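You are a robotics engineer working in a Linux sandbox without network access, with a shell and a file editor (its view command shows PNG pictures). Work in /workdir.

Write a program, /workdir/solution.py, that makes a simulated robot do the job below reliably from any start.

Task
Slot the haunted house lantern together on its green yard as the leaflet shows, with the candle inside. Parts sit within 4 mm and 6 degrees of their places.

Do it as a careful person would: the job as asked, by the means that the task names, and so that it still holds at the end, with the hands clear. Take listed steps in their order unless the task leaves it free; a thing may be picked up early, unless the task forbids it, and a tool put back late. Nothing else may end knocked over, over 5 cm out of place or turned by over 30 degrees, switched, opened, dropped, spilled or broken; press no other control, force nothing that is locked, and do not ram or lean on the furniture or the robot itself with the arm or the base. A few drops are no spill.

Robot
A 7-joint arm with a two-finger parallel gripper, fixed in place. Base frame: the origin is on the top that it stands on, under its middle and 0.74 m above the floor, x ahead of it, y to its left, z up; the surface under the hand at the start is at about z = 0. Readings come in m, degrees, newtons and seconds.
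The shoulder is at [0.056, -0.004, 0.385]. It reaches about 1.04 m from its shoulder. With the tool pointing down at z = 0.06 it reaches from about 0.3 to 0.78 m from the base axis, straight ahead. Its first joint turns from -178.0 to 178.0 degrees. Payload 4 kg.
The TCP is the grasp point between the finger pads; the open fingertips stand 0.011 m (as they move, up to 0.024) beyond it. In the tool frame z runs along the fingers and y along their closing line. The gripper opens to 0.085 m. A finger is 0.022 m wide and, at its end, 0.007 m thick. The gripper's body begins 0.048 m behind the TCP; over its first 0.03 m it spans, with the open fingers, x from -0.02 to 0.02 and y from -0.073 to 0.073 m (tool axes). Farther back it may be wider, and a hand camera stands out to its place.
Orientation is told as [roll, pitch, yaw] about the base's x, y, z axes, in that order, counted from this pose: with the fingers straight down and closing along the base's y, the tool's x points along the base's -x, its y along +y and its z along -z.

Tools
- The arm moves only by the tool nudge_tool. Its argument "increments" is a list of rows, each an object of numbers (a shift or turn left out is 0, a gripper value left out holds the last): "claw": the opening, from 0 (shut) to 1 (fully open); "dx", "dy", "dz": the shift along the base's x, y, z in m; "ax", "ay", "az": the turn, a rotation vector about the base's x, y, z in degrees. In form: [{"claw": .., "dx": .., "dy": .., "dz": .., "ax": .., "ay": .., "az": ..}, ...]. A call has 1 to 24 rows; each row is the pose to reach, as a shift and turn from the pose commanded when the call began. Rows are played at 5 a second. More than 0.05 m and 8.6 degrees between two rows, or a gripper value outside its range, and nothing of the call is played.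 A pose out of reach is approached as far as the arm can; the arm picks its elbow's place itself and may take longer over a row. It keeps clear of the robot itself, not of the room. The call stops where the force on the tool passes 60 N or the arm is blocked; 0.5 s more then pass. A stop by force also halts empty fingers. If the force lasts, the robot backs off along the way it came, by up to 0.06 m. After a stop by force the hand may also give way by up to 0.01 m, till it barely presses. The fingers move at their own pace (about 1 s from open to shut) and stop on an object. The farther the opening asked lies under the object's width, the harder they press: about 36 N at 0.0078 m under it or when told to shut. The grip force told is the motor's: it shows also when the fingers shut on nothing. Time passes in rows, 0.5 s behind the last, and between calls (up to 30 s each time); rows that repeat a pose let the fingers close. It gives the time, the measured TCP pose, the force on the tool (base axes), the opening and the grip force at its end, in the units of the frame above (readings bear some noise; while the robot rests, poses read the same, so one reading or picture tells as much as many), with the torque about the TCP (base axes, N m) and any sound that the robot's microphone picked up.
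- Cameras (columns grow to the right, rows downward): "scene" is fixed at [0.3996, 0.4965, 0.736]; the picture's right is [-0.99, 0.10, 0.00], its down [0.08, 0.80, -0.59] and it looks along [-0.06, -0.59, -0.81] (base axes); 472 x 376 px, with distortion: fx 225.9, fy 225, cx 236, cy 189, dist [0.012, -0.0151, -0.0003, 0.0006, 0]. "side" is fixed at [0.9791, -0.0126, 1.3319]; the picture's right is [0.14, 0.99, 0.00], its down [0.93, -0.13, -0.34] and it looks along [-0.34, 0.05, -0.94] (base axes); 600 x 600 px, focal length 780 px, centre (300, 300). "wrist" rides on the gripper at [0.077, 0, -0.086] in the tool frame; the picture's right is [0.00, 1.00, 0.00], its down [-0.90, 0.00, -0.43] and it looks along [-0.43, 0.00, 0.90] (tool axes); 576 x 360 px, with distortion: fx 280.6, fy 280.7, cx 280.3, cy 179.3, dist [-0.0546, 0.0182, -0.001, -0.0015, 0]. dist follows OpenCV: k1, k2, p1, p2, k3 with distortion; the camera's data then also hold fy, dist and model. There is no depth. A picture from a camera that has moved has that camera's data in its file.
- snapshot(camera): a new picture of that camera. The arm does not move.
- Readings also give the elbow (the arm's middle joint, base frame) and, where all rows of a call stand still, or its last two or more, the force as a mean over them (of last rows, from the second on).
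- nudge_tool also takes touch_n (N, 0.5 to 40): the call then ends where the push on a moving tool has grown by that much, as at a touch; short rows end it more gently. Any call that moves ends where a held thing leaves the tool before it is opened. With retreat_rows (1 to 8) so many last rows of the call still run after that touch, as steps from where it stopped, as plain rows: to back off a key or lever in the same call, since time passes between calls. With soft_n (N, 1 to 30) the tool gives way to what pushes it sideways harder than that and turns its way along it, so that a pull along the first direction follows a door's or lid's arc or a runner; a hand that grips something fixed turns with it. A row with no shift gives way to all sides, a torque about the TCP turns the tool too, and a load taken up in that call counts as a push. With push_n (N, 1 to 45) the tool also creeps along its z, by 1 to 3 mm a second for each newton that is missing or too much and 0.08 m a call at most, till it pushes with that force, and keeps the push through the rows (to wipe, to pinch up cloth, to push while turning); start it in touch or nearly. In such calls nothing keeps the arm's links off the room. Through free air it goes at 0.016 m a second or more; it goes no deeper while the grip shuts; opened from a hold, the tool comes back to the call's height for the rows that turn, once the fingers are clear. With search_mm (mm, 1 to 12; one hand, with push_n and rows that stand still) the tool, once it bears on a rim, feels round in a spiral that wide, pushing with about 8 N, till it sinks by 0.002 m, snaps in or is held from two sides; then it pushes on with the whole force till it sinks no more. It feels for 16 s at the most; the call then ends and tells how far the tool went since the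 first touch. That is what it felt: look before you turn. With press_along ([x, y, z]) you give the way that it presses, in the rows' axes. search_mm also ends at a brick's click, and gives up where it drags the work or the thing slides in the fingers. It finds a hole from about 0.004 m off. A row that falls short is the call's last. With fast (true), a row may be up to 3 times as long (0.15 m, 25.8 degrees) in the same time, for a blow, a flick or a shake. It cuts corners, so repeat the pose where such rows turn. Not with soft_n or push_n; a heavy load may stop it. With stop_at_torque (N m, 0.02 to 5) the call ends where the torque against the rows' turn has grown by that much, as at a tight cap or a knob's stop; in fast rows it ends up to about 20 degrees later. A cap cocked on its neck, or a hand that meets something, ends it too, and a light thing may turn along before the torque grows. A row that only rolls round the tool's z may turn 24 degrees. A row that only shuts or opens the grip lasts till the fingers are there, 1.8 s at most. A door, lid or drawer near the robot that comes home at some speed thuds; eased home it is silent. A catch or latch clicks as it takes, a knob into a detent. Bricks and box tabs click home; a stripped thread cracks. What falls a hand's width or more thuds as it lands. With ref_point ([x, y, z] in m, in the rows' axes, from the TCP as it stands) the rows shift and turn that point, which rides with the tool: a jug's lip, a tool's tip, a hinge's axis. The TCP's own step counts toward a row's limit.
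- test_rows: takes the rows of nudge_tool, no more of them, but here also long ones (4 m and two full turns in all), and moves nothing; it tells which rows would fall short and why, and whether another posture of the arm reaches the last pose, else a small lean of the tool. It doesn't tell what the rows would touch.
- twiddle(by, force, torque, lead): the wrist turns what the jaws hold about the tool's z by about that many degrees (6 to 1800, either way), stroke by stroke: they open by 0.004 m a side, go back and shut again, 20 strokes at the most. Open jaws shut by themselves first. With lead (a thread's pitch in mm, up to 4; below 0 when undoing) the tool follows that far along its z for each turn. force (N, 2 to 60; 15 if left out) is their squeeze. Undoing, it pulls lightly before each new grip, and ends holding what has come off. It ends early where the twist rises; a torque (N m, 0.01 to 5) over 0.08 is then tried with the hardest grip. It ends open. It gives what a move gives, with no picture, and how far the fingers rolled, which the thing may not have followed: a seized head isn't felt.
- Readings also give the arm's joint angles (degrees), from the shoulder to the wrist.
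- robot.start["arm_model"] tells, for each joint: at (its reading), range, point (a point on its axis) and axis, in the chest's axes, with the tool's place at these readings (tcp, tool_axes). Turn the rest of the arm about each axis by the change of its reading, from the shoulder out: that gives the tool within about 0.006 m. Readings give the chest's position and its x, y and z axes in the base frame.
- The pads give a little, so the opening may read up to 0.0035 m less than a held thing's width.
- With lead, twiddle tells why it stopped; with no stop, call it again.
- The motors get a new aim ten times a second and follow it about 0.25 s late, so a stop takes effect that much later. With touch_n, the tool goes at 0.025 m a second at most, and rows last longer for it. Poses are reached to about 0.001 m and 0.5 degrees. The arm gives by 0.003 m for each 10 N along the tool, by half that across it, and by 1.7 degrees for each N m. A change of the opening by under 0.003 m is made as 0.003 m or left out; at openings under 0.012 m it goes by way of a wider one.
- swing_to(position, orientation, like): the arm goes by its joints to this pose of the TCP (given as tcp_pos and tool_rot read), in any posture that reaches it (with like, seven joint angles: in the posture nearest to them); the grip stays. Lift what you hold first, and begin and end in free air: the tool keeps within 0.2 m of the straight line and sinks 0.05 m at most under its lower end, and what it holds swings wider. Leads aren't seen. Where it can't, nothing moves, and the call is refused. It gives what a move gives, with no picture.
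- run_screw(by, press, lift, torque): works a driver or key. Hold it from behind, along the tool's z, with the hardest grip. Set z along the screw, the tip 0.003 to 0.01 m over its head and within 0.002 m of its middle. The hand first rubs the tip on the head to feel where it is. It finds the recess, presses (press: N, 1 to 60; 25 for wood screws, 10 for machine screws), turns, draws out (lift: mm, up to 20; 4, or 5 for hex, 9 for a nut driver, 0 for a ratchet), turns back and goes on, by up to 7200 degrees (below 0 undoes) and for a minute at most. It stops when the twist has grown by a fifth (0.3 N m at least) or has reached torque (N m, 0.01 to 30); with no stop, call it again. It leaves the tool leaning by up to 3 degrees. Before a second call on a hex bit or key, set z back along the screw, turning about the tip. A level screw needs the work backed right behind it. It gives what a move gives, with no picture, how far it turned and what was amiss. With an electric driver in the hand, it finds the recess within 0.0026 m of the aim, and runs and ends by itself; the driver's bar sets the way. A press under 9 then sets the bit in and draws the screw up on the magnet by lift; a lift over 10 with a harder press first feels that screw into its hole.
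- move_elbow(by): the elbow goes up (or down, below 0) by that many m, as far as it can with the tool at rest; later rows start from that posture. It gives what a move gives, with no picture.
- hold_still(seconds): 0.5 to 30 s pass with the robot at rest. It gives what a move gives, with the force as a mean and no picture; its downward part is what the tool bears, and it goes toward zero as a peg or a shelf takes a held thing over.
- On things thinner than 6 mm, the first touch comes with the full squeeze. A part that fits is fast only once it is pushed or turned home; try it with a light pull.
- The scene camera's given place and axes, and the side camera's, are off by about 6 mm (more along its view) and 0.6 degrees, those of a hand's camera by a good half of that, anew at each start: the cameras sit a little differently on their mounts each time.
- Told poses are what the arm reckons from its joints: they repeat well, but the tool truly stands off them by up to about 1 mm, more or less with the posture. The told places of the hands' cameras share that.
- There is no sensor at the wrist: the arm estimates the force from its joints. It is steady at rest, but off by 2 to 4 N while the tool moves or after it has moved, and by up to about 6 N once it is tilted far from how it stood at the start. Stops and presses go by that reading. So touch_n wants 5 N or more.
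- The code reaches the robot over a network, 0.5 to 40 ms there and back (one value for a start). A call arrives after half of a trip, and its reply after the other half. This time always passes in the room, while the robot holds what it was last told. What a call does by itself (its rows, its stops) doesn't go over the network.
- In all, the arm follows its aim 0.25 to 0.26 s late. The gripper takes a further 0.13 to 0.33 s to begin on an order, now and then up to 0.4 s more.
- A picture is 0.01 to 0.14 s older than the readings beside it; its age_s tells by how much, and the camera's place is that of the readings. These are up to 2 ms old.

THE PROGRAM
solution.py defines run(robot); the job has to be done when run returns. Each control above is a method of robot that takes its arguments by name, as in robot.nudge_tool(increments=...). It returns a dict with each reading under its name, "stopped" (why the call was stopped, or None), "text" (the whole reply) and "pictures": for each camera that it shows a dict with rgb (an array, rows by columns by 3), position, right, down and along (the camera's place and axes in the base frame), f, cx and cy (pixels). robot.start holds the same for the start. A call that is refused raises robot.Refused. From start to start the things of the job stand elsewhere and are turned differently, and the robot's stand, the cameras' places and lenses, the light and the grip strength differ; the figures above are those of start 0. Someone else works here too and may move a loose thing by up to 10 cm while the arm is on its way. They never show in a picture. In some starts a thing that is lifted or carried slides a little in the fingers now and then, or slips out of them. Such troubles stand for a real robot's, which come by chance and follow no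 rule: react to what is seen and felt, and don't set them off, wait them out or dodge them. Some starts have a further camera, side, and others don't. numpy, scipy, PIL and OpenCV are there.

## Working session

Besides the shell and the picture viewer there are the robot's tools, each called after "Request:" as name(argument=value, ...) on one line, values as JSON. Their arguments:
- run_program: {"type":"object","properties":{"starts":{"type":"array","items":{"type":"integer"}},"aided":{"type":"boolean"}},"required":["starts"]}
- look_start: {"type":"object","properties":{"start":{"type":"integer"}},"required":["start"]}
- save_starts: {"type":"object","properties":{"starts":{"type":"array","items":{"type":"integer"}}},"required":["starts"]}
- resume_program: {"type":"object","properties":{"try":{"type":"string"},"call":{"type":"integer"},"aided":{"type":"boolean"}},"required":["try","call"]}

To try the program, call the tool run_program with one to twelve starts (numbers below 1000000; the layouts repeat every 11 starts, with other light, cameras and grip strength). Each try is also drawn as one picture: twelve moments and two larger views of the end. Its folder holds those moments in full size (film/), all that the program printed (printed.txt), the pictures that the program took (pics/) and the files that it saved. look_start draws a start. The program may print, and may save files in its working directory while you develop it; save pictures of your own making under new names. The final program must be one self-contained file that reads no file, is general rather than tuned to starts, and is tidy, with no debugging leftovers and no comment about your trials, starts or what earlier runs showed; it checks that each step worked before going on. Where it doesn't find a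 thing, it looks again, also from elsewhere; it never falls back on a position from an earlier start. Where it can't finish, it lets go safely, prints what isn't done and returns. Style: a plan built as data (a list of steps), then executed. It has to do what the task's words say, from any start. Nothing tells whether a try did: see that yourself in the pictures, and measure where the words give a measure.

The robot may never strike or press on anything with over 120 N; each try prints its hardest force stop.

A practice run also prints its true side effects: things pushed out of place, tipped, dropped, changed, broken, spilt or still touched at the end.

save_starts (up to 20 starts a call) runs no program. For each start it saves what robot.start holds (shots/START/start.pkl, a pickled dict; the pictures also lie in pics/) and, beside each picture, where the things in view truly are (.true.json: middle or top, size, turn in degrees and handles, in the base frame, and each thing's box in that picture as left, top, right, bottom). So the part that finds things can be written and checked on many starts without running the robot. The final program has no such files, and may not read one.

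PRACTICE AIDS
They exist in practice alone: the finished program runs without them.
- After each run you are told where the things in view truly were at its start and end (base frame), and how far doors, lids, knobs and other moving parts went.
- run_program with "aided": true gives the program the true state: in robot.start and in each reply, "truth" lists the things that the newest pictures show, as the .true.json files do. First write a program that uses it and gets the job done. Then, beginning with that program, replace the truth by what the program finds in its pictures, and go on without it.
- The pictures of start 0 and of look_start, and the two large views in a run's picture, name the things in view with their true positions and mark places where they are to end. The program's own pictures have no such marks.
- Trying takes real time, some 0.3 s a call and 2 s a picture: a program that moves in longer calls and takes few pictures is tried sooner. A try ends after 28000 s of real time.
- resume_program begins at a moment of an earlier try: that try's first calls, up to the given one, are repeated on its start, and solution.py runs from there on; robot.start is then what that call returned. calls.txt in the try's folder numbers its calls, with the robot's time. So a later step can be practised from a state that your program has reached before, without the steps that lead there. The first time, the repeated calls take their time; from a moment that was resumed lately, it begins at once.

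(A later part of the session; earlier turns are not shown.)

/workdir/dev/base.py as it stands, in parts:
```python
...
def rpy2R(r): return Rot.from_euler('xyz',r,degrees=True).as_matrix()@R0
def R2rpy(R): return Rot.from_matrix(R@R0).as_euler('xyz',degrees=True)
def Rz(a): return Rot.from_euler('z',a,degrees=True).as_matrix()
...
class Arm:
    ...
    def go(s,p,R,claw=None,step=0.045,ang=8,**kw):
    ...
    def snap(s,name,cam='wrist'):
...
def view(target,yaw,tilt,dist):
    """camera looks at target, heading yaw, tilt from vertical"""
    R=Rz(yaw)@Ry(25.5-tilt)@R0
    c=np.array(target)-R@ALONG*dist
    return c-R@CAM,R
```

View /workdir/v/a20.png

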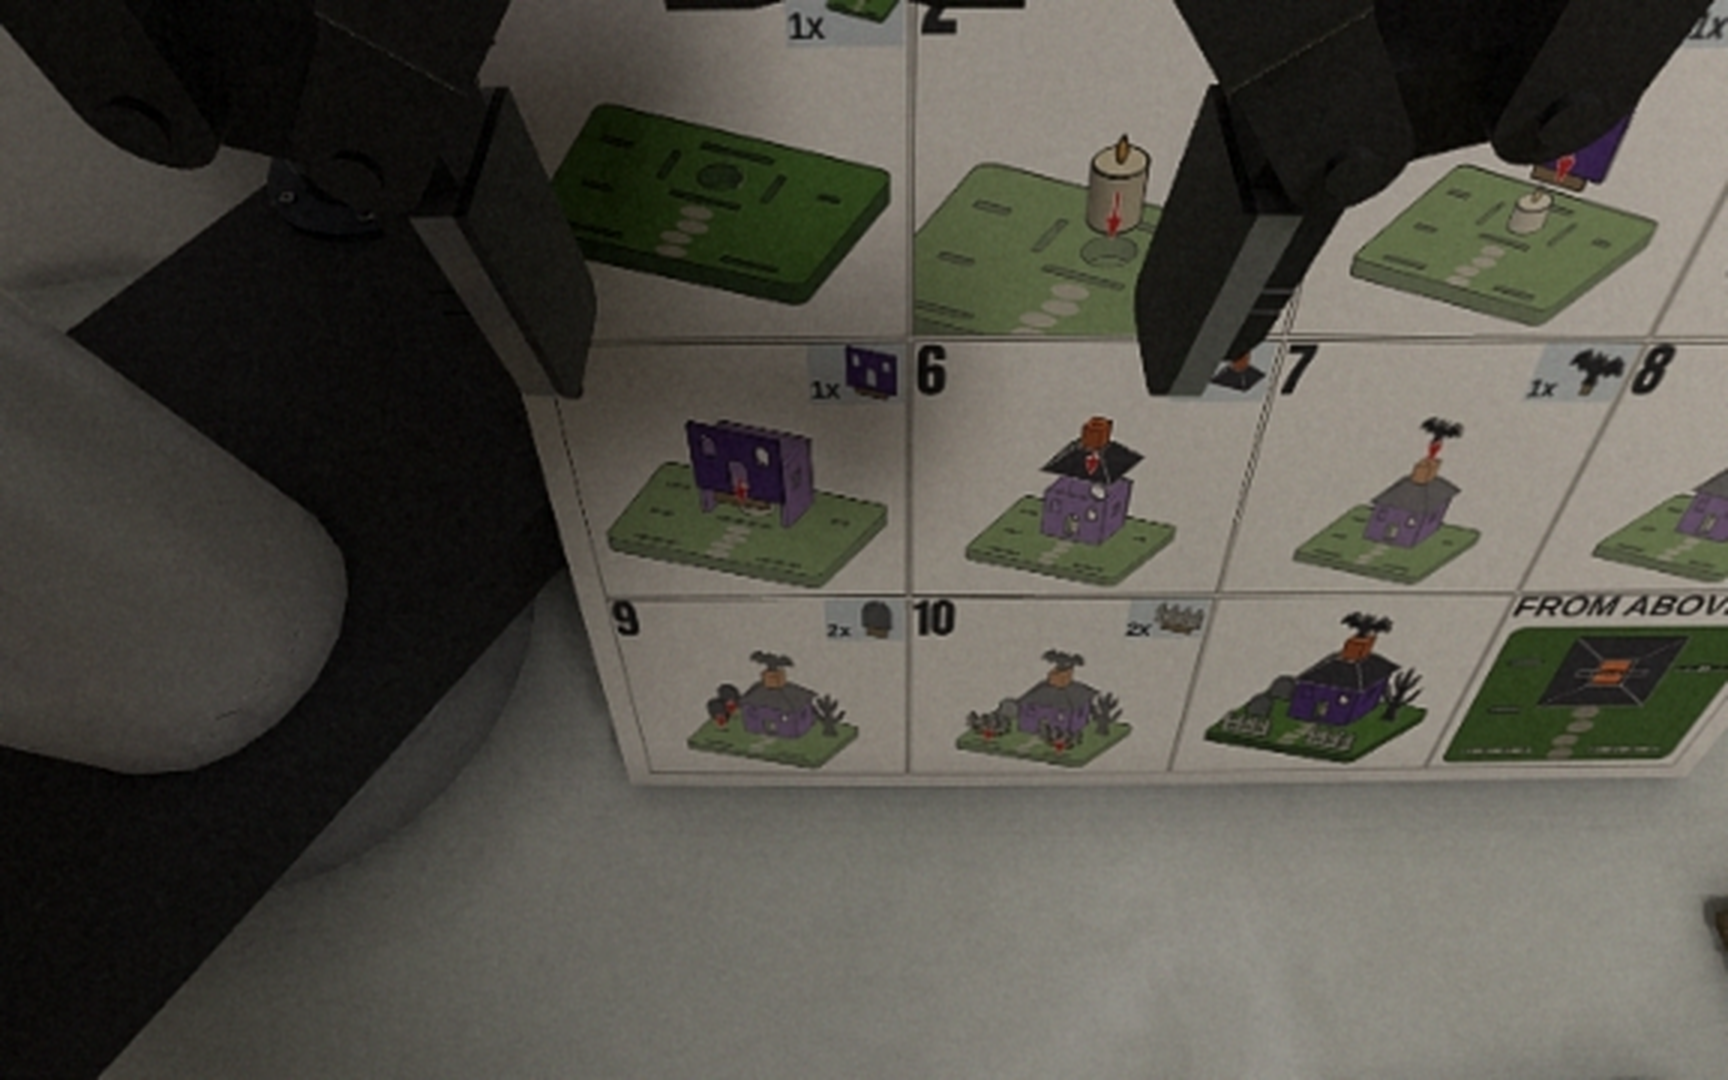

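View /workdir/v/a8.png

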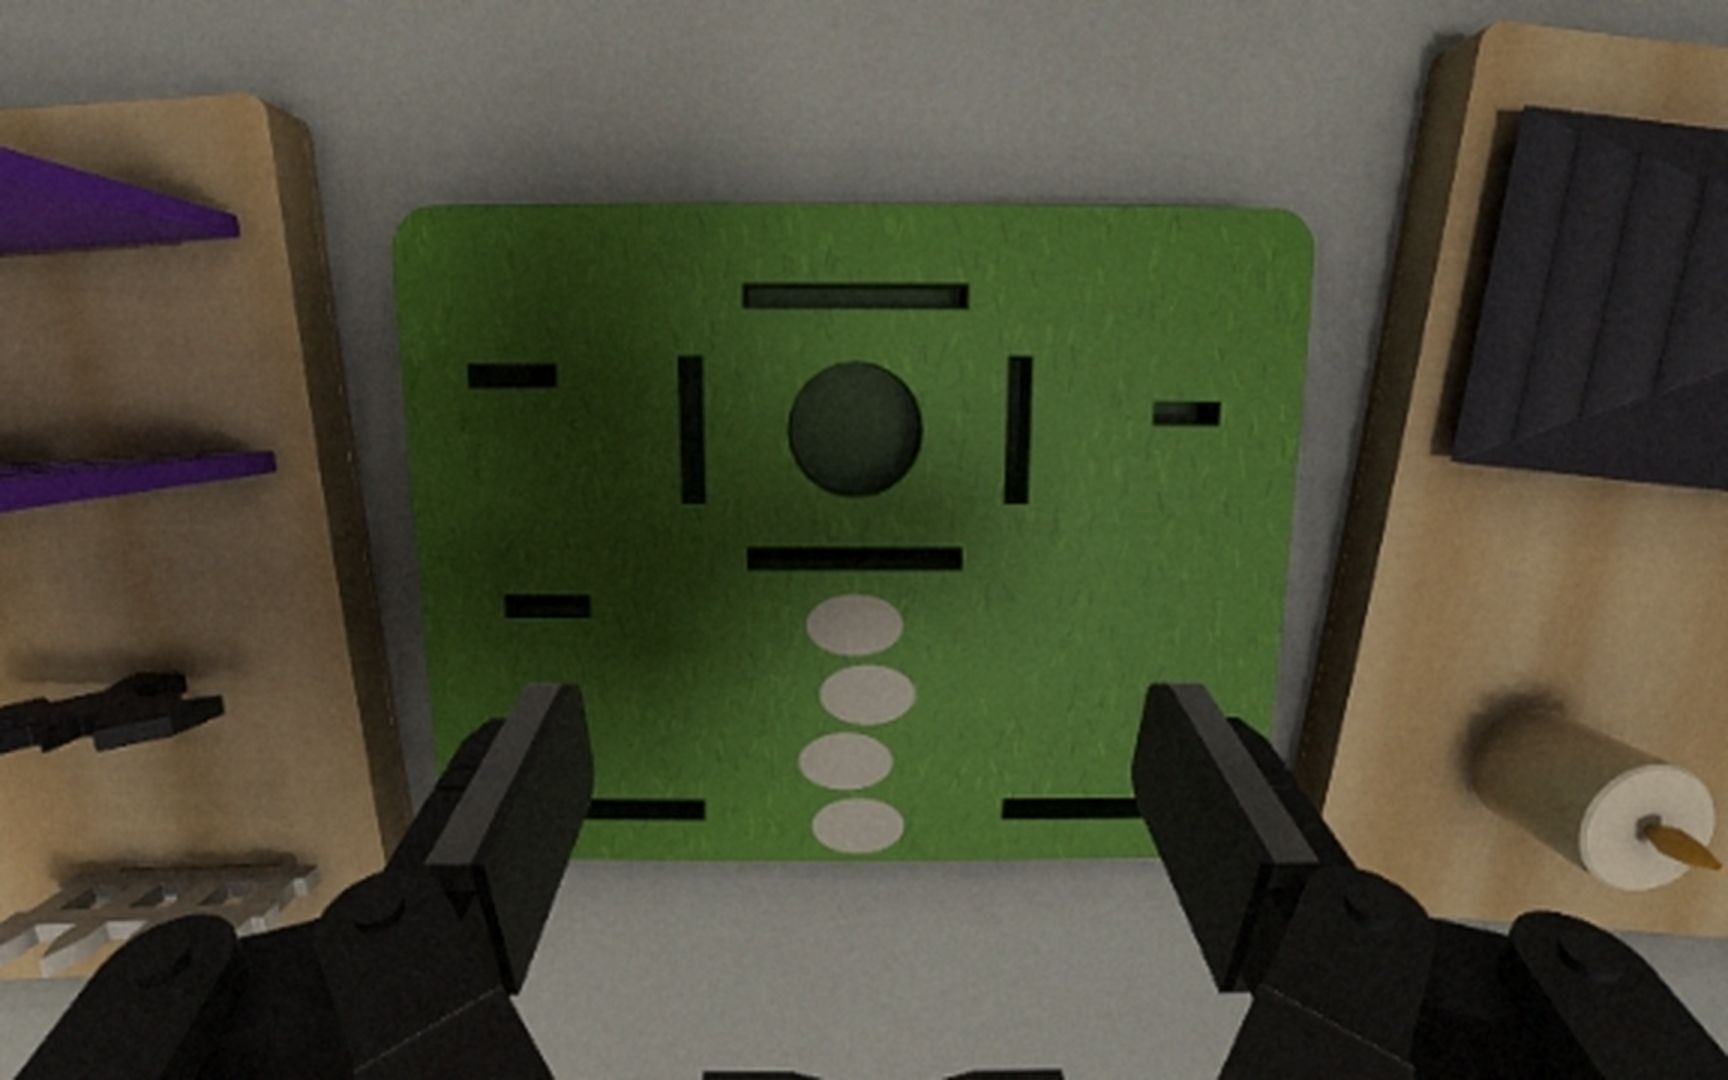

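```bash
cd /workdir; cat > dev/tools.py <<'EOF'
import numpy as np, pickle, cv2, glob
from scipy.spatial.transform import Rotation as Rot
from base import *
def load(pat):
    return [pickle.load(open(f,'rb')) for f in sorted(glob.glob(pat))]
def camR(p): return np.array([p['right'],p['down'],p['along']]).T
def project(p,X,pos=None,R=None):
    R=camR(p) if R is None else R; pos=p['position'] if pos is None else pos
    c=(np.asarray(X)-pos)@R
    x=c[...,0]/c[...,2]; y=c[...,1]/c[...,2]
    k1,k2,p1,p2,k3=p.get('dist',np.zeros(5))
    r2=x*x+y*y; g=1+r2*(k1+r2*(k2+r2*k3))
    xd=x*g+2*p1*x*y+p2*(r2+2*x*x); yd=y*g+p1*(r2+2*y*y)+2*p2*x*y
    return np.stack([p['f']*xd+p['cx'],p.get('fy',p['f'])*yd+p['cy']],-1)
def rectify(p,o,ex,ey,xr,yr,res,pos=None,R=None,grid=0.01):
    xs=np.arange(xr[0],xr[1],res); ys=np.arange(yr[1],yr[0],-res)
    X=np.array(o)+xs[None,:,None]*np.array(ex)+ys[:,None,None]*np.array(ey)
    uv=project(p,X,pos,R).astype(np.float32)
    im=cv2.remap(p['rgb'],uv[...,0],uv[...,1],cv2.INTER_CUBIC)
    return im,xs,ys
def gridify(im,xs,ys,g=0.01):
    im=im.copy(); res=xs[1]-xs[0]
    for x in np.arange(np.ceil(xs[0]/g),xs[-1]/g):
        u=int(round((x*g-xs[0])/res))
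        for y in np.arange(np.ceil(ys[-1]/g),ys[0]/g):
            v=int(round((ys[0]-y*g)/res)); cv2.drawMarker(im,(u,v),(255,255,0),cv2.MARKER_CROSS,5)
        cv2.putText(im,str(int(round(x*g*1000))),(u-10,12),0,0.4,(255,0,0))
    for y in np.arange(np.ceil(ys[-1]/g),ys[0]/g):
        v=int(round((ys[0]-y*g)/res)); cv2.putText(im,str(int(round(y*g*1000))),(0,v+4),0,0.4,(255,0,0))
    return im
def save(n,im): cv2.imwrite('/workdir/v/'+n+'.png',im[...,::-1])
EOF
cd dev; python3 -c "
from tools import *
S=load('../runs/002_start1/snap_*yard.pkl')
for s in S:
    p=s['pic']; a=s['arm']; R=rpy2R(a['tool_rot'])
    print(R.T@(p['position']-a['tcp_pos']), Rot.from_matrix(R.T@camR(p)).as_rotvec(degrees=True), p['position'],p['along'],p['age_s'], p['f'],p['cx'],p['cy'],p['dist'])
Ra=Rz(45)
im,xs,ys=rectify(S[1]['pic'],[0.523,0.014,0.022],Ra[:,0],Ra[:,1],(-.135,.135),(-.105,.105),0.0002)
save('r',gridify(im,xs,ys))
import pickle
for k in range(20):
    s=pickle.load(open(f'../shots/{k}/start.pkl','rb')); p=s['pictures']['wrist']; R=rpy2R(s['tool_rot'])
    print(k,np.round(R.T@(p['position']-s['tcp_pos']),4), np.round(Rot.from_matrix(R.T@camR(p)).as_rotvec(degrees=True),1),p['f'],p['fy'],p['cx'],p['cy'],p['dist'],p['rgb'].shape, np.round(s['pictures']['scene']['position'],2),s['pictures']['scene']['f'],s['pictures']['scene']['rgb'].shape,s['arm_model']['point'][0],s['arm_model']['range'][6])
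"
```

```text
[ 0.07481234 -0.00077782 -0.08245895] [-20.09758672 -19.96603178  88.36062251] [0.5229 0.0125 0.307 ] [-0.0022  0.0042 -1.    ] 0.093 280.6 280.3 179.3 [-0.0546  0.0182 -0.001  -0.0015  0.    ]
[ 0.07474069 -0.00068463 -0.08237676] [-20.10054762 -19.97514884  88.37635847] [0.4924 0.0433 0.2433] [ 0.1316 -0.1249 -0.9834] 0.11 280.6 280.3 179.3 [-0.0546  0.0182 -0.001  -0.0015  0.    ]
[ 0.07590978 -0.00053401 -0.08189158] [-19.98118095 -20.14932125  88.36688451] [ 0.494  -0.0155  0.2426] [ 0.1267  0.121  -0.9845] 0.091 280.6 280.3 179.3 [-0.0546  0.0182 -0.001  -0.0015  0.    ]
[ 0.07570558 -0.00010738 -0.08228119] [-19.979937   -20.10273881  88.39364608] [0.5227 0.0135 0.3068] [ 0.0018  0.002  -1.    ] 0.099 280.6 280.3 179.3 [-0.0546  0.0182 -0.001  -0.0015  0.    ]
[ 0.07590891  0.00012937 -0.08189793] [-19.95019063 -20.14877602  88.37454952] [0.5225 0.0058 0.3005] [ 0.0051  0.0193 -0.9998] 0.117 280.6 280.3 179.3 [-0.0546  0.0182 -0.001  -0.0015  0.    ]
0 [ 0.0772 -0.001  -0.0854] [-20.1 -20.   88.4] 280.6 280.7 280.3 179.3 [-0.0546  0.0182 -0.001  -0.0015  0.    ] (360, 576, 3) [0.4  0.5  0.74] 225.9 (376, 472, 3) [0.06, 0.0, -0.1283] [-175.0, 175.0]
1 [ 0.0758 -0.001  -0.0823] [-20.1 -20.   88.3] 280.6 280.7 280.3 179.3 [-0.0546  0.0182 -0.001  -0.0015  0.    ] (360, 576, 3) [ 0.4  -0.5   0.74] 202.4 (376, 472, 3) [0.06, 0.0, -0.1283] [-175.0, 175.0]
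2 [ 0.0766 -0.0012 -0.0856] [-20.  -19.9  88.4] 280.6 280.7 280.3 179.3 [-0.0546  0.0182 -0.001  -0.0015  0.    ] (360, 576, 3) [0.22 0.65 0.74] 197.5 (376, 472, 3) [0.06, 0.0, -0.1283] [-175.0, 175.0]
3 [ 0.0769  0.0009 -0.0855] [-20.  -20.   88.4] 280.6 280.7 280.3 179.3 [-0.0546  0.0182 -0.001  -0.0015  0.    ] (360, 576, 3) [ 0.05 -0.65  0.58] 249.6 (376, 472, 3) [0.06, 0.0, -0.1283] [-175.0, 175.0]
4 [ 0.0771 -0.0001 -0.0837] [-20.  -19.9  88.3] 280.6 280.7 280.3 179.3 [-0.0546  0.0182 -0.001  -0.0015  0.    ] (360, 576, 3) [0.05 0.65 0.74] 236.1 (376, 472, 3) [0.06, 0.0, -0.1283] [-175.0, 175.0]
5 [ 0.0775  0.     -0.0857] [-20.  -20.1  88.3] 280.6 280.7 280.3 179.3 [-0.0546  0.0182 -0.001  -0.0015  0.    ] (360, 576, 3) [ 0.22 -0.5   0.74] 199.7 (376, 472, 3) [0.06, 0.0, -0.1283] [-175.0, 175.0]
6 [ 0.0758  0.0005 -0.0857] [-20.  -20.   88.4] 280.6 280.7 280.3 179.3 [-0.0546  0.0182 -0.001  -0.0015  0.    ] (360, 576, 3) [ 0.4  -0.65  0.74] 207.2 (376, 472, 3) [0.06, 0.0, -0.1283] [-175.0, 175.0]
7 [ 0.0762  0.0005 -0.0856] [-19.9 -19.9  88.4] 280.6 280.7 280.3 179.3 [-0.0546  0.0182 -0.001  -0.0015  0.    ] (360, 576, 3) [ 0.4  -0.5   0.58] 224.8 (376, 472, 3) [0.06, 0.0, -0.1283] [-175.0, 175.0]
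8 [ 0.0778 -0.0012 -0.0857] [-20.  -20.   88.4] 280.6 280.7 280.3 179.3 [-0.0546  0.0182 -0.001  -0.0015  0.    ] (360, 576, 3) [ 0.4  -0.65  0.74] 249.5 (376, 472, 3) [0.06, 0.0, -0.1283] [-175.0, 175.0]
9 [ 0.0762  0.0012 -0.086 ] [-19.9 -20.   88.5] 280.6 280.7 280.3 179.3 [-0.0546  0.0182 -0.001  -0.0015  0.    ] (360, 576, 3) [ 0.05 -0.65  0.58] 208.1 (376, 472, 3) [0.06, 0.0, -0.1283] [-175.0, 175.0]
10 [ 0.0772 -0.0006 -0.0859] [-20.1 -20.1  88.4] 280.6 280.7 280.3 179.3 [-0.0546  0.0182 -0.001  -0.0015  0.    ] (360, 576, 3) [ 0.05 -0.65  0.58] 229.6 (376, 472, 3) [0.06, 0.0, -0.1283] [-175.0, 175.0]
11 [ 0.0781 -0.0001 -0.0856] [-20.  -20.1  88.4] 280.6 280.7 280.3 179.3 [-0.0546  0.0182 -0.001  -0.0015  0.    ] (360, 576, 3) [0.4  0.49 0.73] 196.6 (376, 472, 3) [0.06, 0.0, -0.1283] [-175.0, 175.0]
12 [ 0.0774  0.001  -0.0857] [-20.  -20.   88.4] 280.6 280.7 280.3 179.3 [-0.0546  0.0182 -0.001  -0.0015  0.    ] (360, 576, 3) [ 0.05 -0.65  0.58] 217.3 (376, 472, 3) [0.06, 0.0, -0.1283] [-175.0, 175.0]
13 [ 0.0767  0.0008 -0.086 ] [-20.  -20.1  88.5] 280.6 280.7 280.3 179.3 [-0.0546  0.0182 -0.001  -0.0015  0.    ] (360, 576, 3) [0.05 0.65 0.74] 199.9 (376, 472, 3) [0.06, 0.0, -0.1283] [-175.0, 175.0]
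14 [ 0.0768  0.0007 -0.0858] [-20.  -20.1  88.3] 280.6 280.7 280.3 179.3 [-0.0546  0.0182 -0.001  -0.0015  0.    ] (360, 576, 3) [ 0.22 -0.65  0.74] 219.2 (376, 472, 3) [0.06, 0.0, -0.1283] [-175.0, 175.0]
15 [ 0.0759  0.0003 -0.0858] [-20.  -20.   88.5] 280.6 280.7 280.3 179.3 [-0.0546  0.0182 -0.001  -0.0015  0.    ] (360, 576, 3) [ 0.05 -0.65  0.74] 214.2 (376, 472, 3) [0.06, 0.0, -0.1283] [-175.0, 175.0]
16 [ 0.0771  0.0009 -0.0856] [-20.  -20.   88.3] 280.6 280.7 280.3 179.3 [-0.0546  0.0182 -0.001  -0.0015  0.    ] (360, 576, 3) [ 0.22 -0.5   0.58] 196.7 (376, 472, 3) [0.06, 0.0, -0.1283] [-175.0, 175.0]
17 [ 0.0766  0.0007 -0.0859] [-19.9 -19.9  88.3] 280.6 280.7 280.3 179.3 [-0.0546  0.0182 -0.001  -0.0015  0.    ] (360, 576, 3) [ 0.05 -0.65  0.58] 208.5 (376, 472, 3) [0.06, 0.0, -0.1283] [-175.0, 175.0]
18 [ 0.078  -0.0005 -0.0861] [-20.1 -20.   88.3] 280.6 280.7 280.3 179.3 [-0.0546  0.0182 -0.001  -0.0015  0.    ] (360, 576, 3) [0.4  0.5  0.74] 242.5 (376, 472, 3) [0.06, 0.0, -0.1283] [-175.0, 175.0]
19 [ 0.0768  0.001  -0.086 ] [-20.1 -20.1  88.4] 280.6 280.7 280.3 179.3 [-0.0546  0.0182 -0.001  -0.0015  0.    ] (360, 576, 3) [ 0.4  -0.5   0.58] 204.5 (376, 472, 3) [0.06, 0.0, -0.1283] [-175.0, 175.0]
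```

View /workdir/v/r.png

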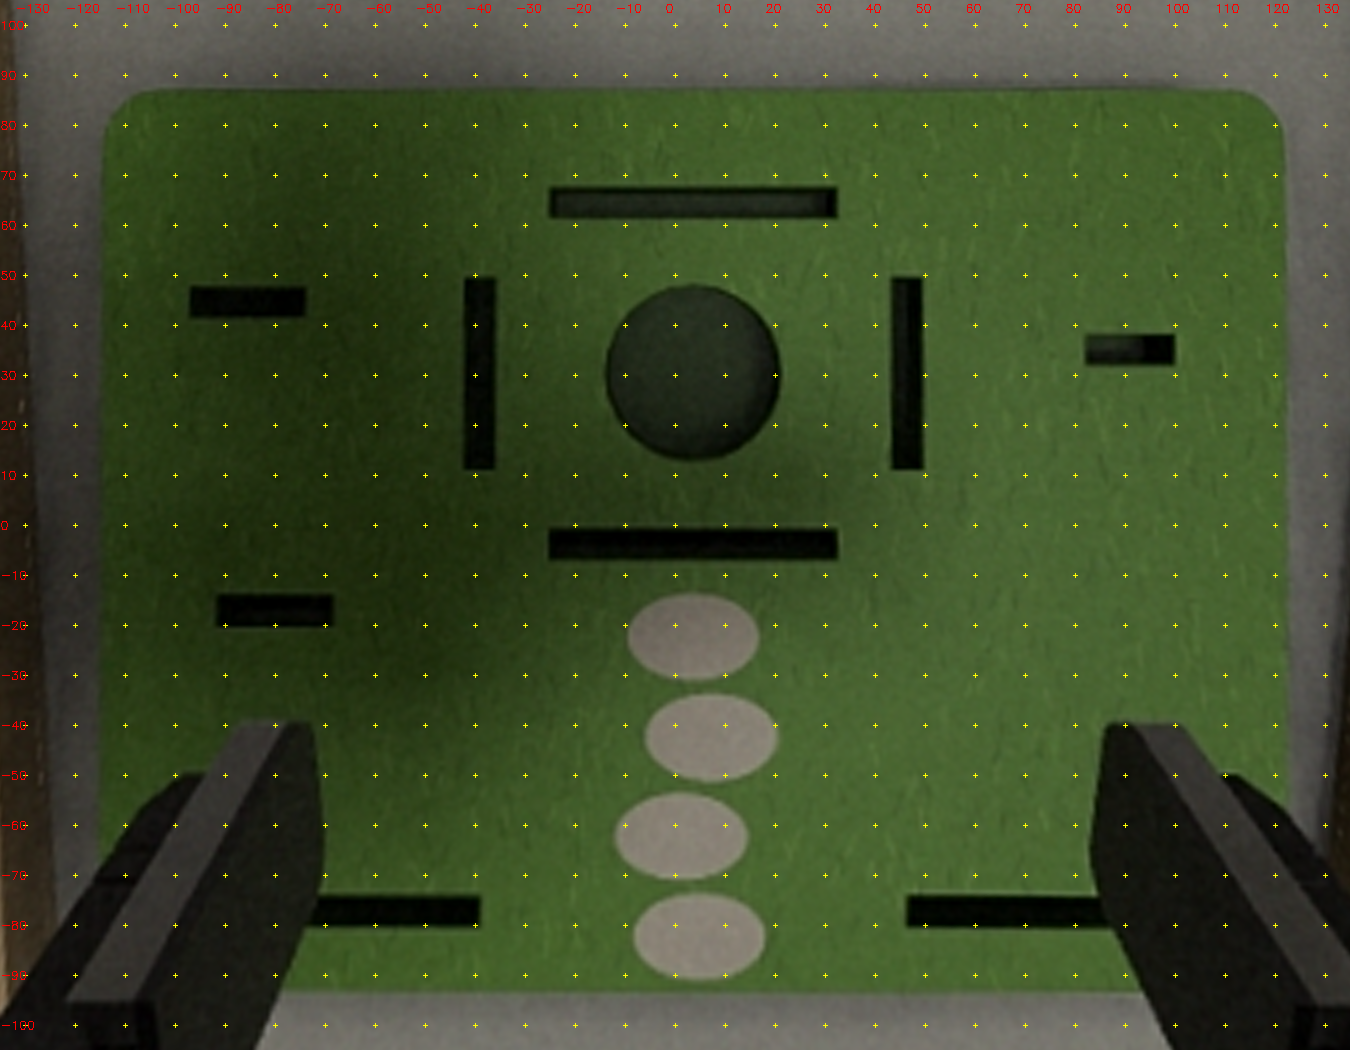

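```bash
cd /workdir; cat >> dev/base.py <<'EOF'
class Kin:
    def __init__(s,start):
        m=start['arm_model']; c=np.array(start['chest position'])
        s.at=np.array(m['at']); s.rng=np.array(m['range']); s.pt=np.array(m['point'])+c
        s.ax=np.array(m['axis']); s.ax/=np.linalg.norm(s.ax,axis=1)[:,None]
        s.tcp=np.array(m['tcp'])+c; s.R=Rot.from_matrix(np.array(m['tool_axes']).T).as_matrix()
    def fk(s,q):
        Rs=Rot.from_rotvec(s.ax*np.radians(q-s.at)[:,None]).as_matrix()
        R=np.eye(3); t=np.zeros(3); P=[];A=[]
        for i in range(7):
            P.append(R@s.pt[i]+t); A.append(R@s.ax[i])
            t=R@(s.pt[i]-Rs[i]@s.pt[i])+t; R=R@Rs[i]
        return R@s.tcp+t,R@s.R,np.array(P),np.array(A)
    def ik(s,p,R,q3=0.):
        w=p-R[:,2]*0.31; phi=np.degrees(np.arctan2(w[1],w[0]-0.06))
        psi=np.degrees(np.arctan2(-R[0,1],R[1,1]))
        q=np.array([phi,35,q3,85,0,60,(psi-phi)%360-180.])
        f=[0,1,3,4,5,6]
        for _ in range(40):
            t,Rt,P,A=s.fk(q)
            e=np.r_[p-t,0.3*Rot.from_matrix(R@Rt.T).as_rotvec()]
            if np.linalg.norm(e)<1e-4: break
            J=np.c_[np.cross(A,t-P),0.3*A].T[:,f]
            dq=np.degrees(J.T@np.linalg.solve(J@J.T+1e-4*np.eye(6),e))
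            q[f]+=dq*min(1,20/np.abs(dq).max())
            q[3]=max(q[3],2)
        q[6]=(q[6]+180)%360-180
        m=np.minimum(q-s.rng[:,0],s.rng[:,1]-q).min()
        return q,(m if np.linalg.norm(e)<1e-3 else -100*np.linalg.norm(e)-10)
def swing(a,k,p,R):
    q,m=k.ik(np.array(p),R)
    t=time.time()
    if m<1:
        print('unreachable',np.round(p,3),np.round(R2rpy(R)),np.round(q),m); return False
    try:
        a.last=a.r.swing_to(position=[float(x) for x in p],orientation=[float(x) for x in R2rpy(R)],like=[float(x) for x in q])
    except a.r.Refused as e:
        print('refused',e); return False
    print('swing',np.round(p,4),np.round(R2rpy(R),1),'err',np.round((a.p-p)*1000,1),np.round(Rot.from_matrix(a.R@R.T).as_rotvec(degrees=True),2),a.last['stopped'],'q',a.last['joint angles'],np.round(q),'t',a.last['clock'],round(time.time()-t,1))
    return True
def still(a,t=0.5):
    p,R=a.p,a.R
    a.last=a.r.hold_still(seconds=t)
    print('  still',np.round((a.p-p)*1000,1),np.round(Rot.from_matrix(a.R@R.T).as_rotvec(degrees=True),2),a.last['contact_force'])
EOF
cat dev/base.py > solution.py; cat >> solution.py <<'EOF'
def run(robot):
    a=Arm(robot); k=Kin(robot.start)
    T={}
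    for t in robot.start['truth']: T.setdefault(t['name'],[]).append(t)
    pickle.dump(robot.start,open('start.pkl','wb'))
    Y=np.array(T['lantern yard'][0]['centre']); yy=T['lantern yard'][0]['yaw']
    def shot(name,tg,yaw,tilt,d):
        p,R=view(tg,yaw,tilt,d)
        if k.ik(p,R)[1]<1: print('skip',name,yaw,tilt); return
        if a.p[2]<0.25: a.go([a.p[0],a.p[1],0.25],a.R)
        if p[2]<0.22:
            if not swing(a,k,np.r_[p[:2],0.25],R): return
            a.go(p,R)
        elif not swing(a,k,p,R): return
        still(a); a.snap(name)
    for yaw in (yy-90,yy-180,yy+90,yy):
        for tilt,d in ((10,0.32),(20,0.2)):
            shot('yard',Y,yaw,tilt,d)
    for nm in ('lantern parts board','lantern fittings board'):
        B=T[nm][0]; c=np.array(B['centre'])+[0,0,0.02]
        for yaw in (-90,-180,90,0):
            for tilt,d in ((10,0.38),(35,0.33)):
                shot(nm.split()[1],c,B['yaw']+yaw,tilt,d)
    print(a.last['text'])
EOF
```

```text
(no output)
```

Request:
run_program(starts=[1], aided=true)

```text
start 1: the program ran to its end; ended at 125 s after 73 calls; force stops 0; side effects: none; picture: runs/003_start1/film.png
truly, at the start (base frame, m): lantern yard middle [0.523, 0.014, 0.011], turned 45.0 degrees; round-window wall middle [0.309, -0.076, 0.055], turned 48.0 degrees; narrow wall middle [0.232, -0.162, 0.055], turned 48.0 degrees; narrow wall middle [0.738, 0.268, 0.055], turned 39.0 degrees; door wall middle [0.356, -0.119, 0.055], turned 48.0 degrees; rooftop bat middle [0.404, -0.161, 0.035], turned 48.0 degrees; bare tree middle [0.696, 0.319, 0.069], turned 39.0 degrees; gravestone middle [0.779, 0.218, 0.036], turned 39.0 degrees; gravestone middle [0.327, -0.247, 0.036], turned 48.0 degrees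; picket fence middle [0.28, -0.204, 0.034], turned 48.0 degrees; picket fence middle [0.452, -0.204, 0.034], turned 48.0 degrees; battery candle middle [0.716, 0.114, 0.05], turned 39.0 degrees; tower roof middle [0.634, 0.222, 0.06], turned 39.0 degrees; lantern leaflet middle [0.289, 0.238, 0.133], turned 35.0 degrees; lantern fittings board middle [0.711, 0.207, 0.01], turned 39.0 degrees; lantern parts board middle [0.344, -0.181, 0.01], turned 48.0 degrees
truly, at the end (base frame, m): lantern yard middle [0.523, 0.014, 0.011], turned 45.0 degrees; round-window wall middle [0.309, -0.076, 0.055], turned 48.0 degrees; narrow wall middle [0.232, -0.162, 0.055], turned 48.0 degrees; narrow wall middle [0.738, 0.268, 0.055], turned 39.0 degrees; door wall middle [0.356, -0.119, 0.055], turned 48.0 degrees; rooftop bat middle [0.404, -0.161, 0.035], turned 48.0 degrees; bare tree middle [0.696, 0.319, 0.069], turned 39.0 degrees; gravestone middle [0.779, 0.218, 0.036], turned 39.0 degrees; gravestone middle [0.327, -0.247, 0.036], turned 48.0 degrees; picket fence middle [0.28, -0.204, 0.034], turned 48.0 degrees; picket fence middle [0.452, -0.204, 0.034], turned 48.0 degrees; battery candle middle [0.716, 0.114, 0.05], turned 39.0 degrees; tower roof middle [0.634, 0.222, 0.06], turned 39.0 degrees; lantern fittings board middle [0.711, 0.207, 0.01], turned 39.0 degrees; lantern leaflet middle [0.289, 0.238, 0.133], turned 35.0 degrees
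 q [-35.1, 32.9, 0.5, 92.4, -1.3, 63.9, -5.7] t 84.2 1.2 []
swing [ 0.3339 -0.1922  0.3007] [ 0.  15.5 48. ] err [-0.1  0.5 -0.2] [ 0.07 -0.07  0.2 ] None q [-20.9, 14.5, 1.2, 113.5, 16.7, 58.4, -119.2] [ -22.   15.    0.  113.   17.   59. -120.] t 90.7 8.1
  still [0.1 0.  0. ] [ 0.07 -0.07  0.1 ] [0.5, -1.7, -0.6]
snap parts 2.2
swing [ 0.2775 -0.2549  0.228 ] [ 0.  -9.5 48. ] err [ 0.1  0.3 -0.1] [-0.09  0.35  0.23] None q [-58.5, 20.8, -0.8, 120.4, -12.8, 42.2, -64.2] [-58.  21.   0. 121. -14.  42. -63.] t 95.2 4.3
  still [0.1 0.  0.1] [-0.07 -0.07  0.08] [0.5, -1.1, -1.5]
snap parts 2.6
skip fittings -51.0 10
go [ 0.2777 -0.2546  0.25  ] [ 0.1 -9.2 48.3] err [-0.1 -0.8  0.8] [ 0.23 -0.34 -0.12] None F [-1.4, -1.7, -0.3] q [-58.4, 18.1, -0.2, 118.6, -12.6, 46.7, -64.7] t 97.0 1.2 []
swing [0.6485 0.2842 0.228 ] [  0.   -9.5 -51. ] err [0.7 0.2 0.6] [ 0.2  -0.09  0.03] None q [29.4, 54.8, -1.5, 52.6, 11.1, 71.3, 95.3] [30. 55.  0. 53. 10. 71. 96.] t 105.7 8.4
  still [-0.5 -0.2 -0.4] [ 0.08  0.06 -0.1 ] [-0.3, -1.5, 0.4]
snap fittings 2.3
go [0.6487 0.2842 0.25  ] [  0.2  -9.3 -51.1] err [-0.4  0.1 -0.1] [-0.06  0.08  0.08] None F [-1.1, -0.7, 0.7] q [29.3, 53.7, -1.7, 50.9, 11.0, 74.2, 95.7] t 107.5 0.7 []
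swing [0.7227 0.2165 0.3007] [   0.    15.5 -141. ] err [0.5 0.2 0.6] [ 0.  -0.   0.2] None q [15.4, 48.2, 0.5, 53.8, -7.4, 64.0, 26.5] [15. 48.  0. 54. -7. 64. 26.] t 111.7 2.6
  still [-0.5 -0.2 -0.7] [-0.06  0.08  0.1 ] [-0.7, -3.3, -1.2]
snap fittings 2.3
skip fittings -141.0 35
swing [0.7205 0.1953 0.3007] [  0.   15.5 129. ] err [-0.   0.1 -0.2] [0.29 0.11 0.13] None q [23.7, 55.7, 3.0, 38.4, 12.1, 81.5, -74.3] [ 23.  56.   0.  38.  15.  82. -76.] t 118.5 3.7
  still [0.  0.  0.2] [-0.  -0.   0.1] [-1.4, -1.9, 0.5]
snap fittings 1.8
skip fittings 129.0 35
skip fittings 39.0 10
swing [0.6338 0.1445 0.228 ] [ 0.  -9.5 39. ] err [-0.1 -0.1 -0.1] [ 0.14 -0.02  0.22] None q [13.4, 41.5, 3.1, 80.5, -8.6, 49.9, -146.9] [  12.   42.    0.   80.   -6.   50. -149.] t 124.0 2.5
  still [ 0.   0.1 -0.1] [-0.06  0.08  0.  ] [0.5, -1.8, -1.6]
snap fittings 2.1
clock: 125.0
tcp_pos: [0.6337, 0.1445, 0.2278]
tool_rot: [0.1, -9.5, 39.2]
contact_force: [0.5, -1.8, -1.6]
mean force: [0.5, -1.82, -1.53]
wrist_torque: [0.29, -0.01, 0.05]
gripper_width: 0.0853
gripper_force: 0.1
joint angles: [13.4, 41.5, 3.1, 80.5, -8.6, 49.9, -146.9]
elbow: [0.333, 0.06, 0.7001]
chest position: [-0.0001, 0.0, 0.385]
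chest axes: [[1.0, 0.0, 0.0], [0.0, 1.0, 0.0], [0.0, 0.0, 1.0]]
```

```bash
cd /workdir; cut -c1-220 runs/003_start1/printed.txt | grep -v ^snap | head -40; cat > dev/sheet.py <<'EOF'
import sys,glob,pickle,numpy as np,cv2,os
def sheet(files,out,n=3,sc=1.0):
    ims=[]
    for f in files:
        im=pickle.load(open(f,'rb'))['pic']['rgb'][...,::-1].copy() if f.endswith('pkl') else cv2.imread(f)
        im=cv2.resize(im,(int(576*sc),int(360*sc)),interpolation=cv2.INTER_CUBIC if sc>1 else cv2.INTER_AREA)
        cv2.putText(im,os.path.basename(f)[:24],(3,14),0,0.5,(0,255,255)); ims.append(im)
    while len(ims)%n: ims.append(ims[0]*0)
    cv2.imwrite(out,np.vstack([np.hstack(ims[i:i+n]) for i in range(0,len(ims),n)]))
if __name__=='__main__':
    sheet(sys.argv[4:],'/workdir/v/'+sys.argv[1]+'.png',int(sys.argv[2]),float(sys.argv[3]))
EOF
python3 dev/sheet.py s 3 1 runs/003_start1/snap*parts.pkl runs/003_start1/snap*fittings.pkl; ls runs/003_start1
```

```text
swing [0.5197 0.0173 0.2226] [  0.   15.5 -45. ] err [ 0.1  0.1 -0.2] [ 0.07  0.07 -0.2 ] None q [-6.2, 39.7, -2.3, 87.1, -9.6, 65.4, 144.0] [ -5.  40.   0.  87. -11.  66. 145.] t 3.4 3.9
  still [0.2 0.  0.4] [ 0.07 -0.07 -0.03] [-2.6, -0.7, -2.1]
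go [0.52   0.0174 0.25  ] [  0.1  15.6 -45.2] err [-0.3 -0.6  0. ] [-0.07 -0.07  0.1 ] None F [-0.1, -1.3, -1.7] q [-6.4, 37.5, -2.6, 85.5, -9.3, 69.0, 143.2] t 5.1 1.0 []
swing [0.5229 0.0141 0.25  ] [  0.    5.5 -45. ] err [ 0.1  0.3 -0.3] [ 0.14  0.14 -0.2 ] None q [-2.2, 32.8, -1.7, 92.4, -3.6, 58.9, 137.4] [ -1.  33.   0.  93.  -4.  59. 138.] t 6.3 2.2
go [0.5229 0.0141 0.1059] [  0.    5.5 -45. ] err [ 0.  -0.3  0.2] [-0.07  0.07  0.11] None F [-0.5, -2.1, -0.9] q [-3.0, 46.8, -3.2, 98.7, -2.3, 38.5, 137.7] t 7.6 1.9 []
  still [-0.4  0.  -0.1] [-0.   -0.14 -0.01] [-0.9, -0.8, -0.8]
go [0.5225 0.0138 0.25  ] [  0.    5.4 -44.9] err [-0.2  0.3  0.8] [0. 0. 0.] None F [-1.8, -2.4, -1.2] q [-3.2, 32.6, -3.5, 92.6, -2.3, 58.7, 136.5] t 10.1 1.7 []
swing [0.5263 0.0173 0.2226] [   0.    15.5 -135. ] err [-0.2  0.4  0.6] [-0.28  0.    0.15] None q [-7.0, 28.4, -1.7, 109.7, -20.0, 33.6, 66.6] [ -6.  28.   0. 110. -22.  34.  68.] t 14.4 5.9
  still [-0.1 -0.1 -0.1] [-0.  -0.   0.1] [0.2, -2.0, -1.4]
go [0.526  0.0176 0.25  ] [   0.2   15.3 -134.7] err [ 0.2 -0.7 -0.5] [-0.07 -0.07 -0.03] None F [-0.1, -1.6, -1.1] q [-6.4, 25.6, -0.8, 108.0, -18.6, 37.9, 64.8] t 16.1 1.2 []
swing [0.5231 0.0141 0.25  ] [   0.     5.5 -135. ] err [-0.4  0.1  0. ] [0.07 0.07 0.21] None q [-0.9, 28.0, 0.2, 100.9, -5.6, 47.4, 49.9] [ -1.  28.   0. 101.  -5.  47.  50.] t 17.6 2.0
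go [0.5231 0.0141 0.1059] [   0.     5.5 -135. ] err [ 0.7 -0.6  0.1] [-0.21 -0.07 -0.22] None F [-1.6, -1.9, -0.2] q [-2.0, 43.7, -1.5, 107.4, -6.3, 25.2, 51.4] t 18.9 1.8 []
  still [-0.7  0.5  0.2] [0. 0. 0.] [-1.2, -1.3, 0.8]
go [0.5231 0.014  0.25  ] [   0.2    5.4 -135.2] err [0.2 0.2 0.3] [-0.07 -0.07 -0.01] None F [-0.6, -2.4, -0.3] q [-1.4, 28.0, -0.7, 101.1, -4.5, 47.0, 48.5] t 21.4 2.2 []
swing [0.5263 0.0107 0.2226] [  0.   15.5 135. ] err [-0.2 -0.1 -0. ] [-0.35  0.06  0.22] None q [11.1, 28.7, 2.0, 109.1, 21.0, 34.9, -70.7] [  9.  29.   0. 109.  22.  35. -72.] t 28.1 8.8
  still [0.1 0.  0. ] [ 0.07 -0.07  0.03] [-0.2, -1.7, 1.5]
go [0.5262 0.0106 0.25  ] [  0.2  15.7 135.3] err [0.3 0.5 0.4] [-0.  -0.  -0.1] None F [-0.5, -2.0, 1.6] q [10.5, 25.9, 1.1, 107.1, 19.6, 39.4, -68.7] t 30.0 1.5 []
swing [0.5231 0.0139 0.25  ] [  0.    5.5 135. ] err [-0.1 -0.5 -0.4] [ 0.07 -0.07  0.21] None q [4.7, 28.2, 0.8, 100.8, 5.0, 47.5, -52.2] [  4.  28.   0. 101.   6.  48. -53.] t 31.5 2.5
go [0.5231 0.0139 0.1059] [  0.    5.5 135. ] err [-0.   0.3  0.5] [ 0.    0.14 -0.41] None F [-2.8, -2.2, 0.5] q [6.1, 43.7, 2.7, 107.1, 5.2, 25.9, -54.3] t 32.8 1.9 []
  still [0. 0. 0.] [ 0.07 -0.07  0.11] [-2.3, -2.8, -0.4]
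go [0.5231 0.0142 0.25  ] [  0.    5.4 134.7] err [-0.3  0.4 -0.1] [0. 0. 0.] None F [-1.7, -1.0, 0.5] q [6.0, 28.2, 2.3, 100.8, 4.1, 47.6, -51.9] t 35.3 1.9 []
swing [0.5197 0.0107 0.2226] [ 0.  15.5 45. ] err [ 0.4 -0.2  0.2] [ 0.14  0.14 -0.15] None q [9.2, 39.9, 3.1, 86.4, 8.1, 66.3, -145.8] [   7.   40.    0.   87.   10.   66. -148.] t 40.7 3.8
  still [-0.1  0.1  0. ] [ 0.  -0.   0.1] [-0.2, -1.1, 1.4]
go [0.52   0.0106 0.25  ] [ 0.2 15.5 45. ] err [ 0.2  0.5 -0.1] [ 0.07 -0.07  0.  ] None F [-0.4, -2.4, -0.8] q [9.3, 37.8, 3.3, 84.7, 7.8, 70.0, -145.1] t 42.5 0.7 []
swing [0.5229 0.0139 0.25  ] [ 0.   5.5 45. ] err [0.  0.3 0.3] [ 0.14  0.14 -0.02] None q [4.5, 32.8, 0.9, 92.1, 3.4, 59.4, -140.6] [   4.   33.    0.   92.    4.   59. -141.] t 43.7 1.3
go [0.5229 0.0139 0.1059] [ 0.   5.5 45. ] err [ 0.1 -0.4 -0.2] [-0.14  0.   -0.09] None F [-1.5, -2.9, -0.1] q [5.0, 46.8, 1.7, 98.6, 4.0, 38.8, -142.1] t 45.0 1.4 []
  still [ 0.  -0.1 -0.1] [ 0.07 -0.07 -0.  ] [-1.0, -1.4, 1.2]
go [0.523  0.0134 0.25  ] [-0.1  5.5 44.9] err [-0.1  0.3  0.8] [ 0.   -0.14  0.01] None F [-0.1, -2.6, 0.4] q [4.7, 32.6, 1.1, 92.4, 3.6, 59.0, -140.8] t 47.5 1.2 []
swing [ 0.3328 -0.1709  0.3007] [  0.   15.5 -42. ] err [ 0.4  0.1 -0.1] [-0.21  0.05  0.15] None q [-35.9, 20.4, -2.6, 104.7, -1.2, 70.2, 172.1] [-34.  20.   0. 105.  -2.  70. 173.] t 63.9 15.6
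  still [0. 0. 0.] [0. 0. 0.] [-0.6, 1.1, -0.2]
skip parts -42.0 35
swing [ 0.3541 -0.1698  0.3007] [   0.    15.5 -132. ] err [ 0.2  0.1 -0.3] [ 0.06  0.07 -0.27] None q [-43.5, 12.0, 1.0, 116.9, -19.7, 53.4, 104.3] [-44.  12.   0. 117. -19.  53. 104.] t 69.1 5.4
  still [ 0.   0.  -0.1] [ 0.  -0.   0.1] [-1.5, -1.6, -0.6]
swing [ 0.4105 -0.1071  0.228 ] [   0.    -9.5 -132. ] err [0.1 0.3 0.3] [ 0.21 -0.06  0.08] None q [-10.5, 25.1, 0.1, 112.4, 10.6, 47.9, 51.1] [-10.  25.   0. 112.  11.  48.  51.] t 73.5 4.5
  still [-0.1 -0.2  0.2] [0. 0. 0.] [-2.0, -2.3, 0.2]
go [ 0.4105 -0.107   0.25  ] [-1.000e-01 -9.300e+00 -1.319e+02] err [-0.3 -0.1 -0.1] [ 0.01 -0.14  0.02] None F [-1.3, -2.8, -1.0] q [-10.8, 22.7, -0.2, 111.0, 10.2, 51.5, 51.9] t 75.3 1.1 []
swing [ 0.3552 -0.1911  0.3007] [  0.   15.5 138. ] err [ 0.2  0.  -0. ] [ 0.01 -0.28  0.05] None q [-24.8, 4.2, 6.2, 126.7, 4.1, 33.8, -14.1] [-30.   4.   0. 126.   5.  34. -16.] t 79.3 5.1
  still [0.1 0.1 0. ] [0.07 0.07 0.1 ] [-0.7, -0.9, 1.4]
swing [ 0.4179 -0.2475  0.228 ] [  0.   -9.5 138. ] err [-0.4 -0.3 -0.5] [-0.14 -0.01  0.02] None q [-35.3, 34.9, 0.4, 94.0, -1.3, 60.6, -5.6] [-36.  35.   0.  94.  -1.  61.  -6.] t 82.5 3.0
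  still [-0.1  0.2  0.2] [0. 0. 0.] [-0.3, -0.8, 0.2]
calls.txt
film
film.png
pics
printed.txt
snap_000_yard.pkl
snap_001_yard.pkl
snap_002_yard.pkl
snap_003_yard.pkl
snap_004_yard.pkl
snap_005_yard.pkl
snap_006_yard.pkl
snap_007_yard.pkl
snap_008_parts.pkl
snap_009_parts.pkl
snap_010_parts.pkl
snap_011_parts.pkl
snap_012_parts.pkl
snap_013_parts.pkl
snap_014_parts.pkl
snap_015_fittings.pkl
snap_016_fittings.pkl
snap_017_fittings.pkl
snap_018_fittings.pkl
solution.py
start.pkl
```

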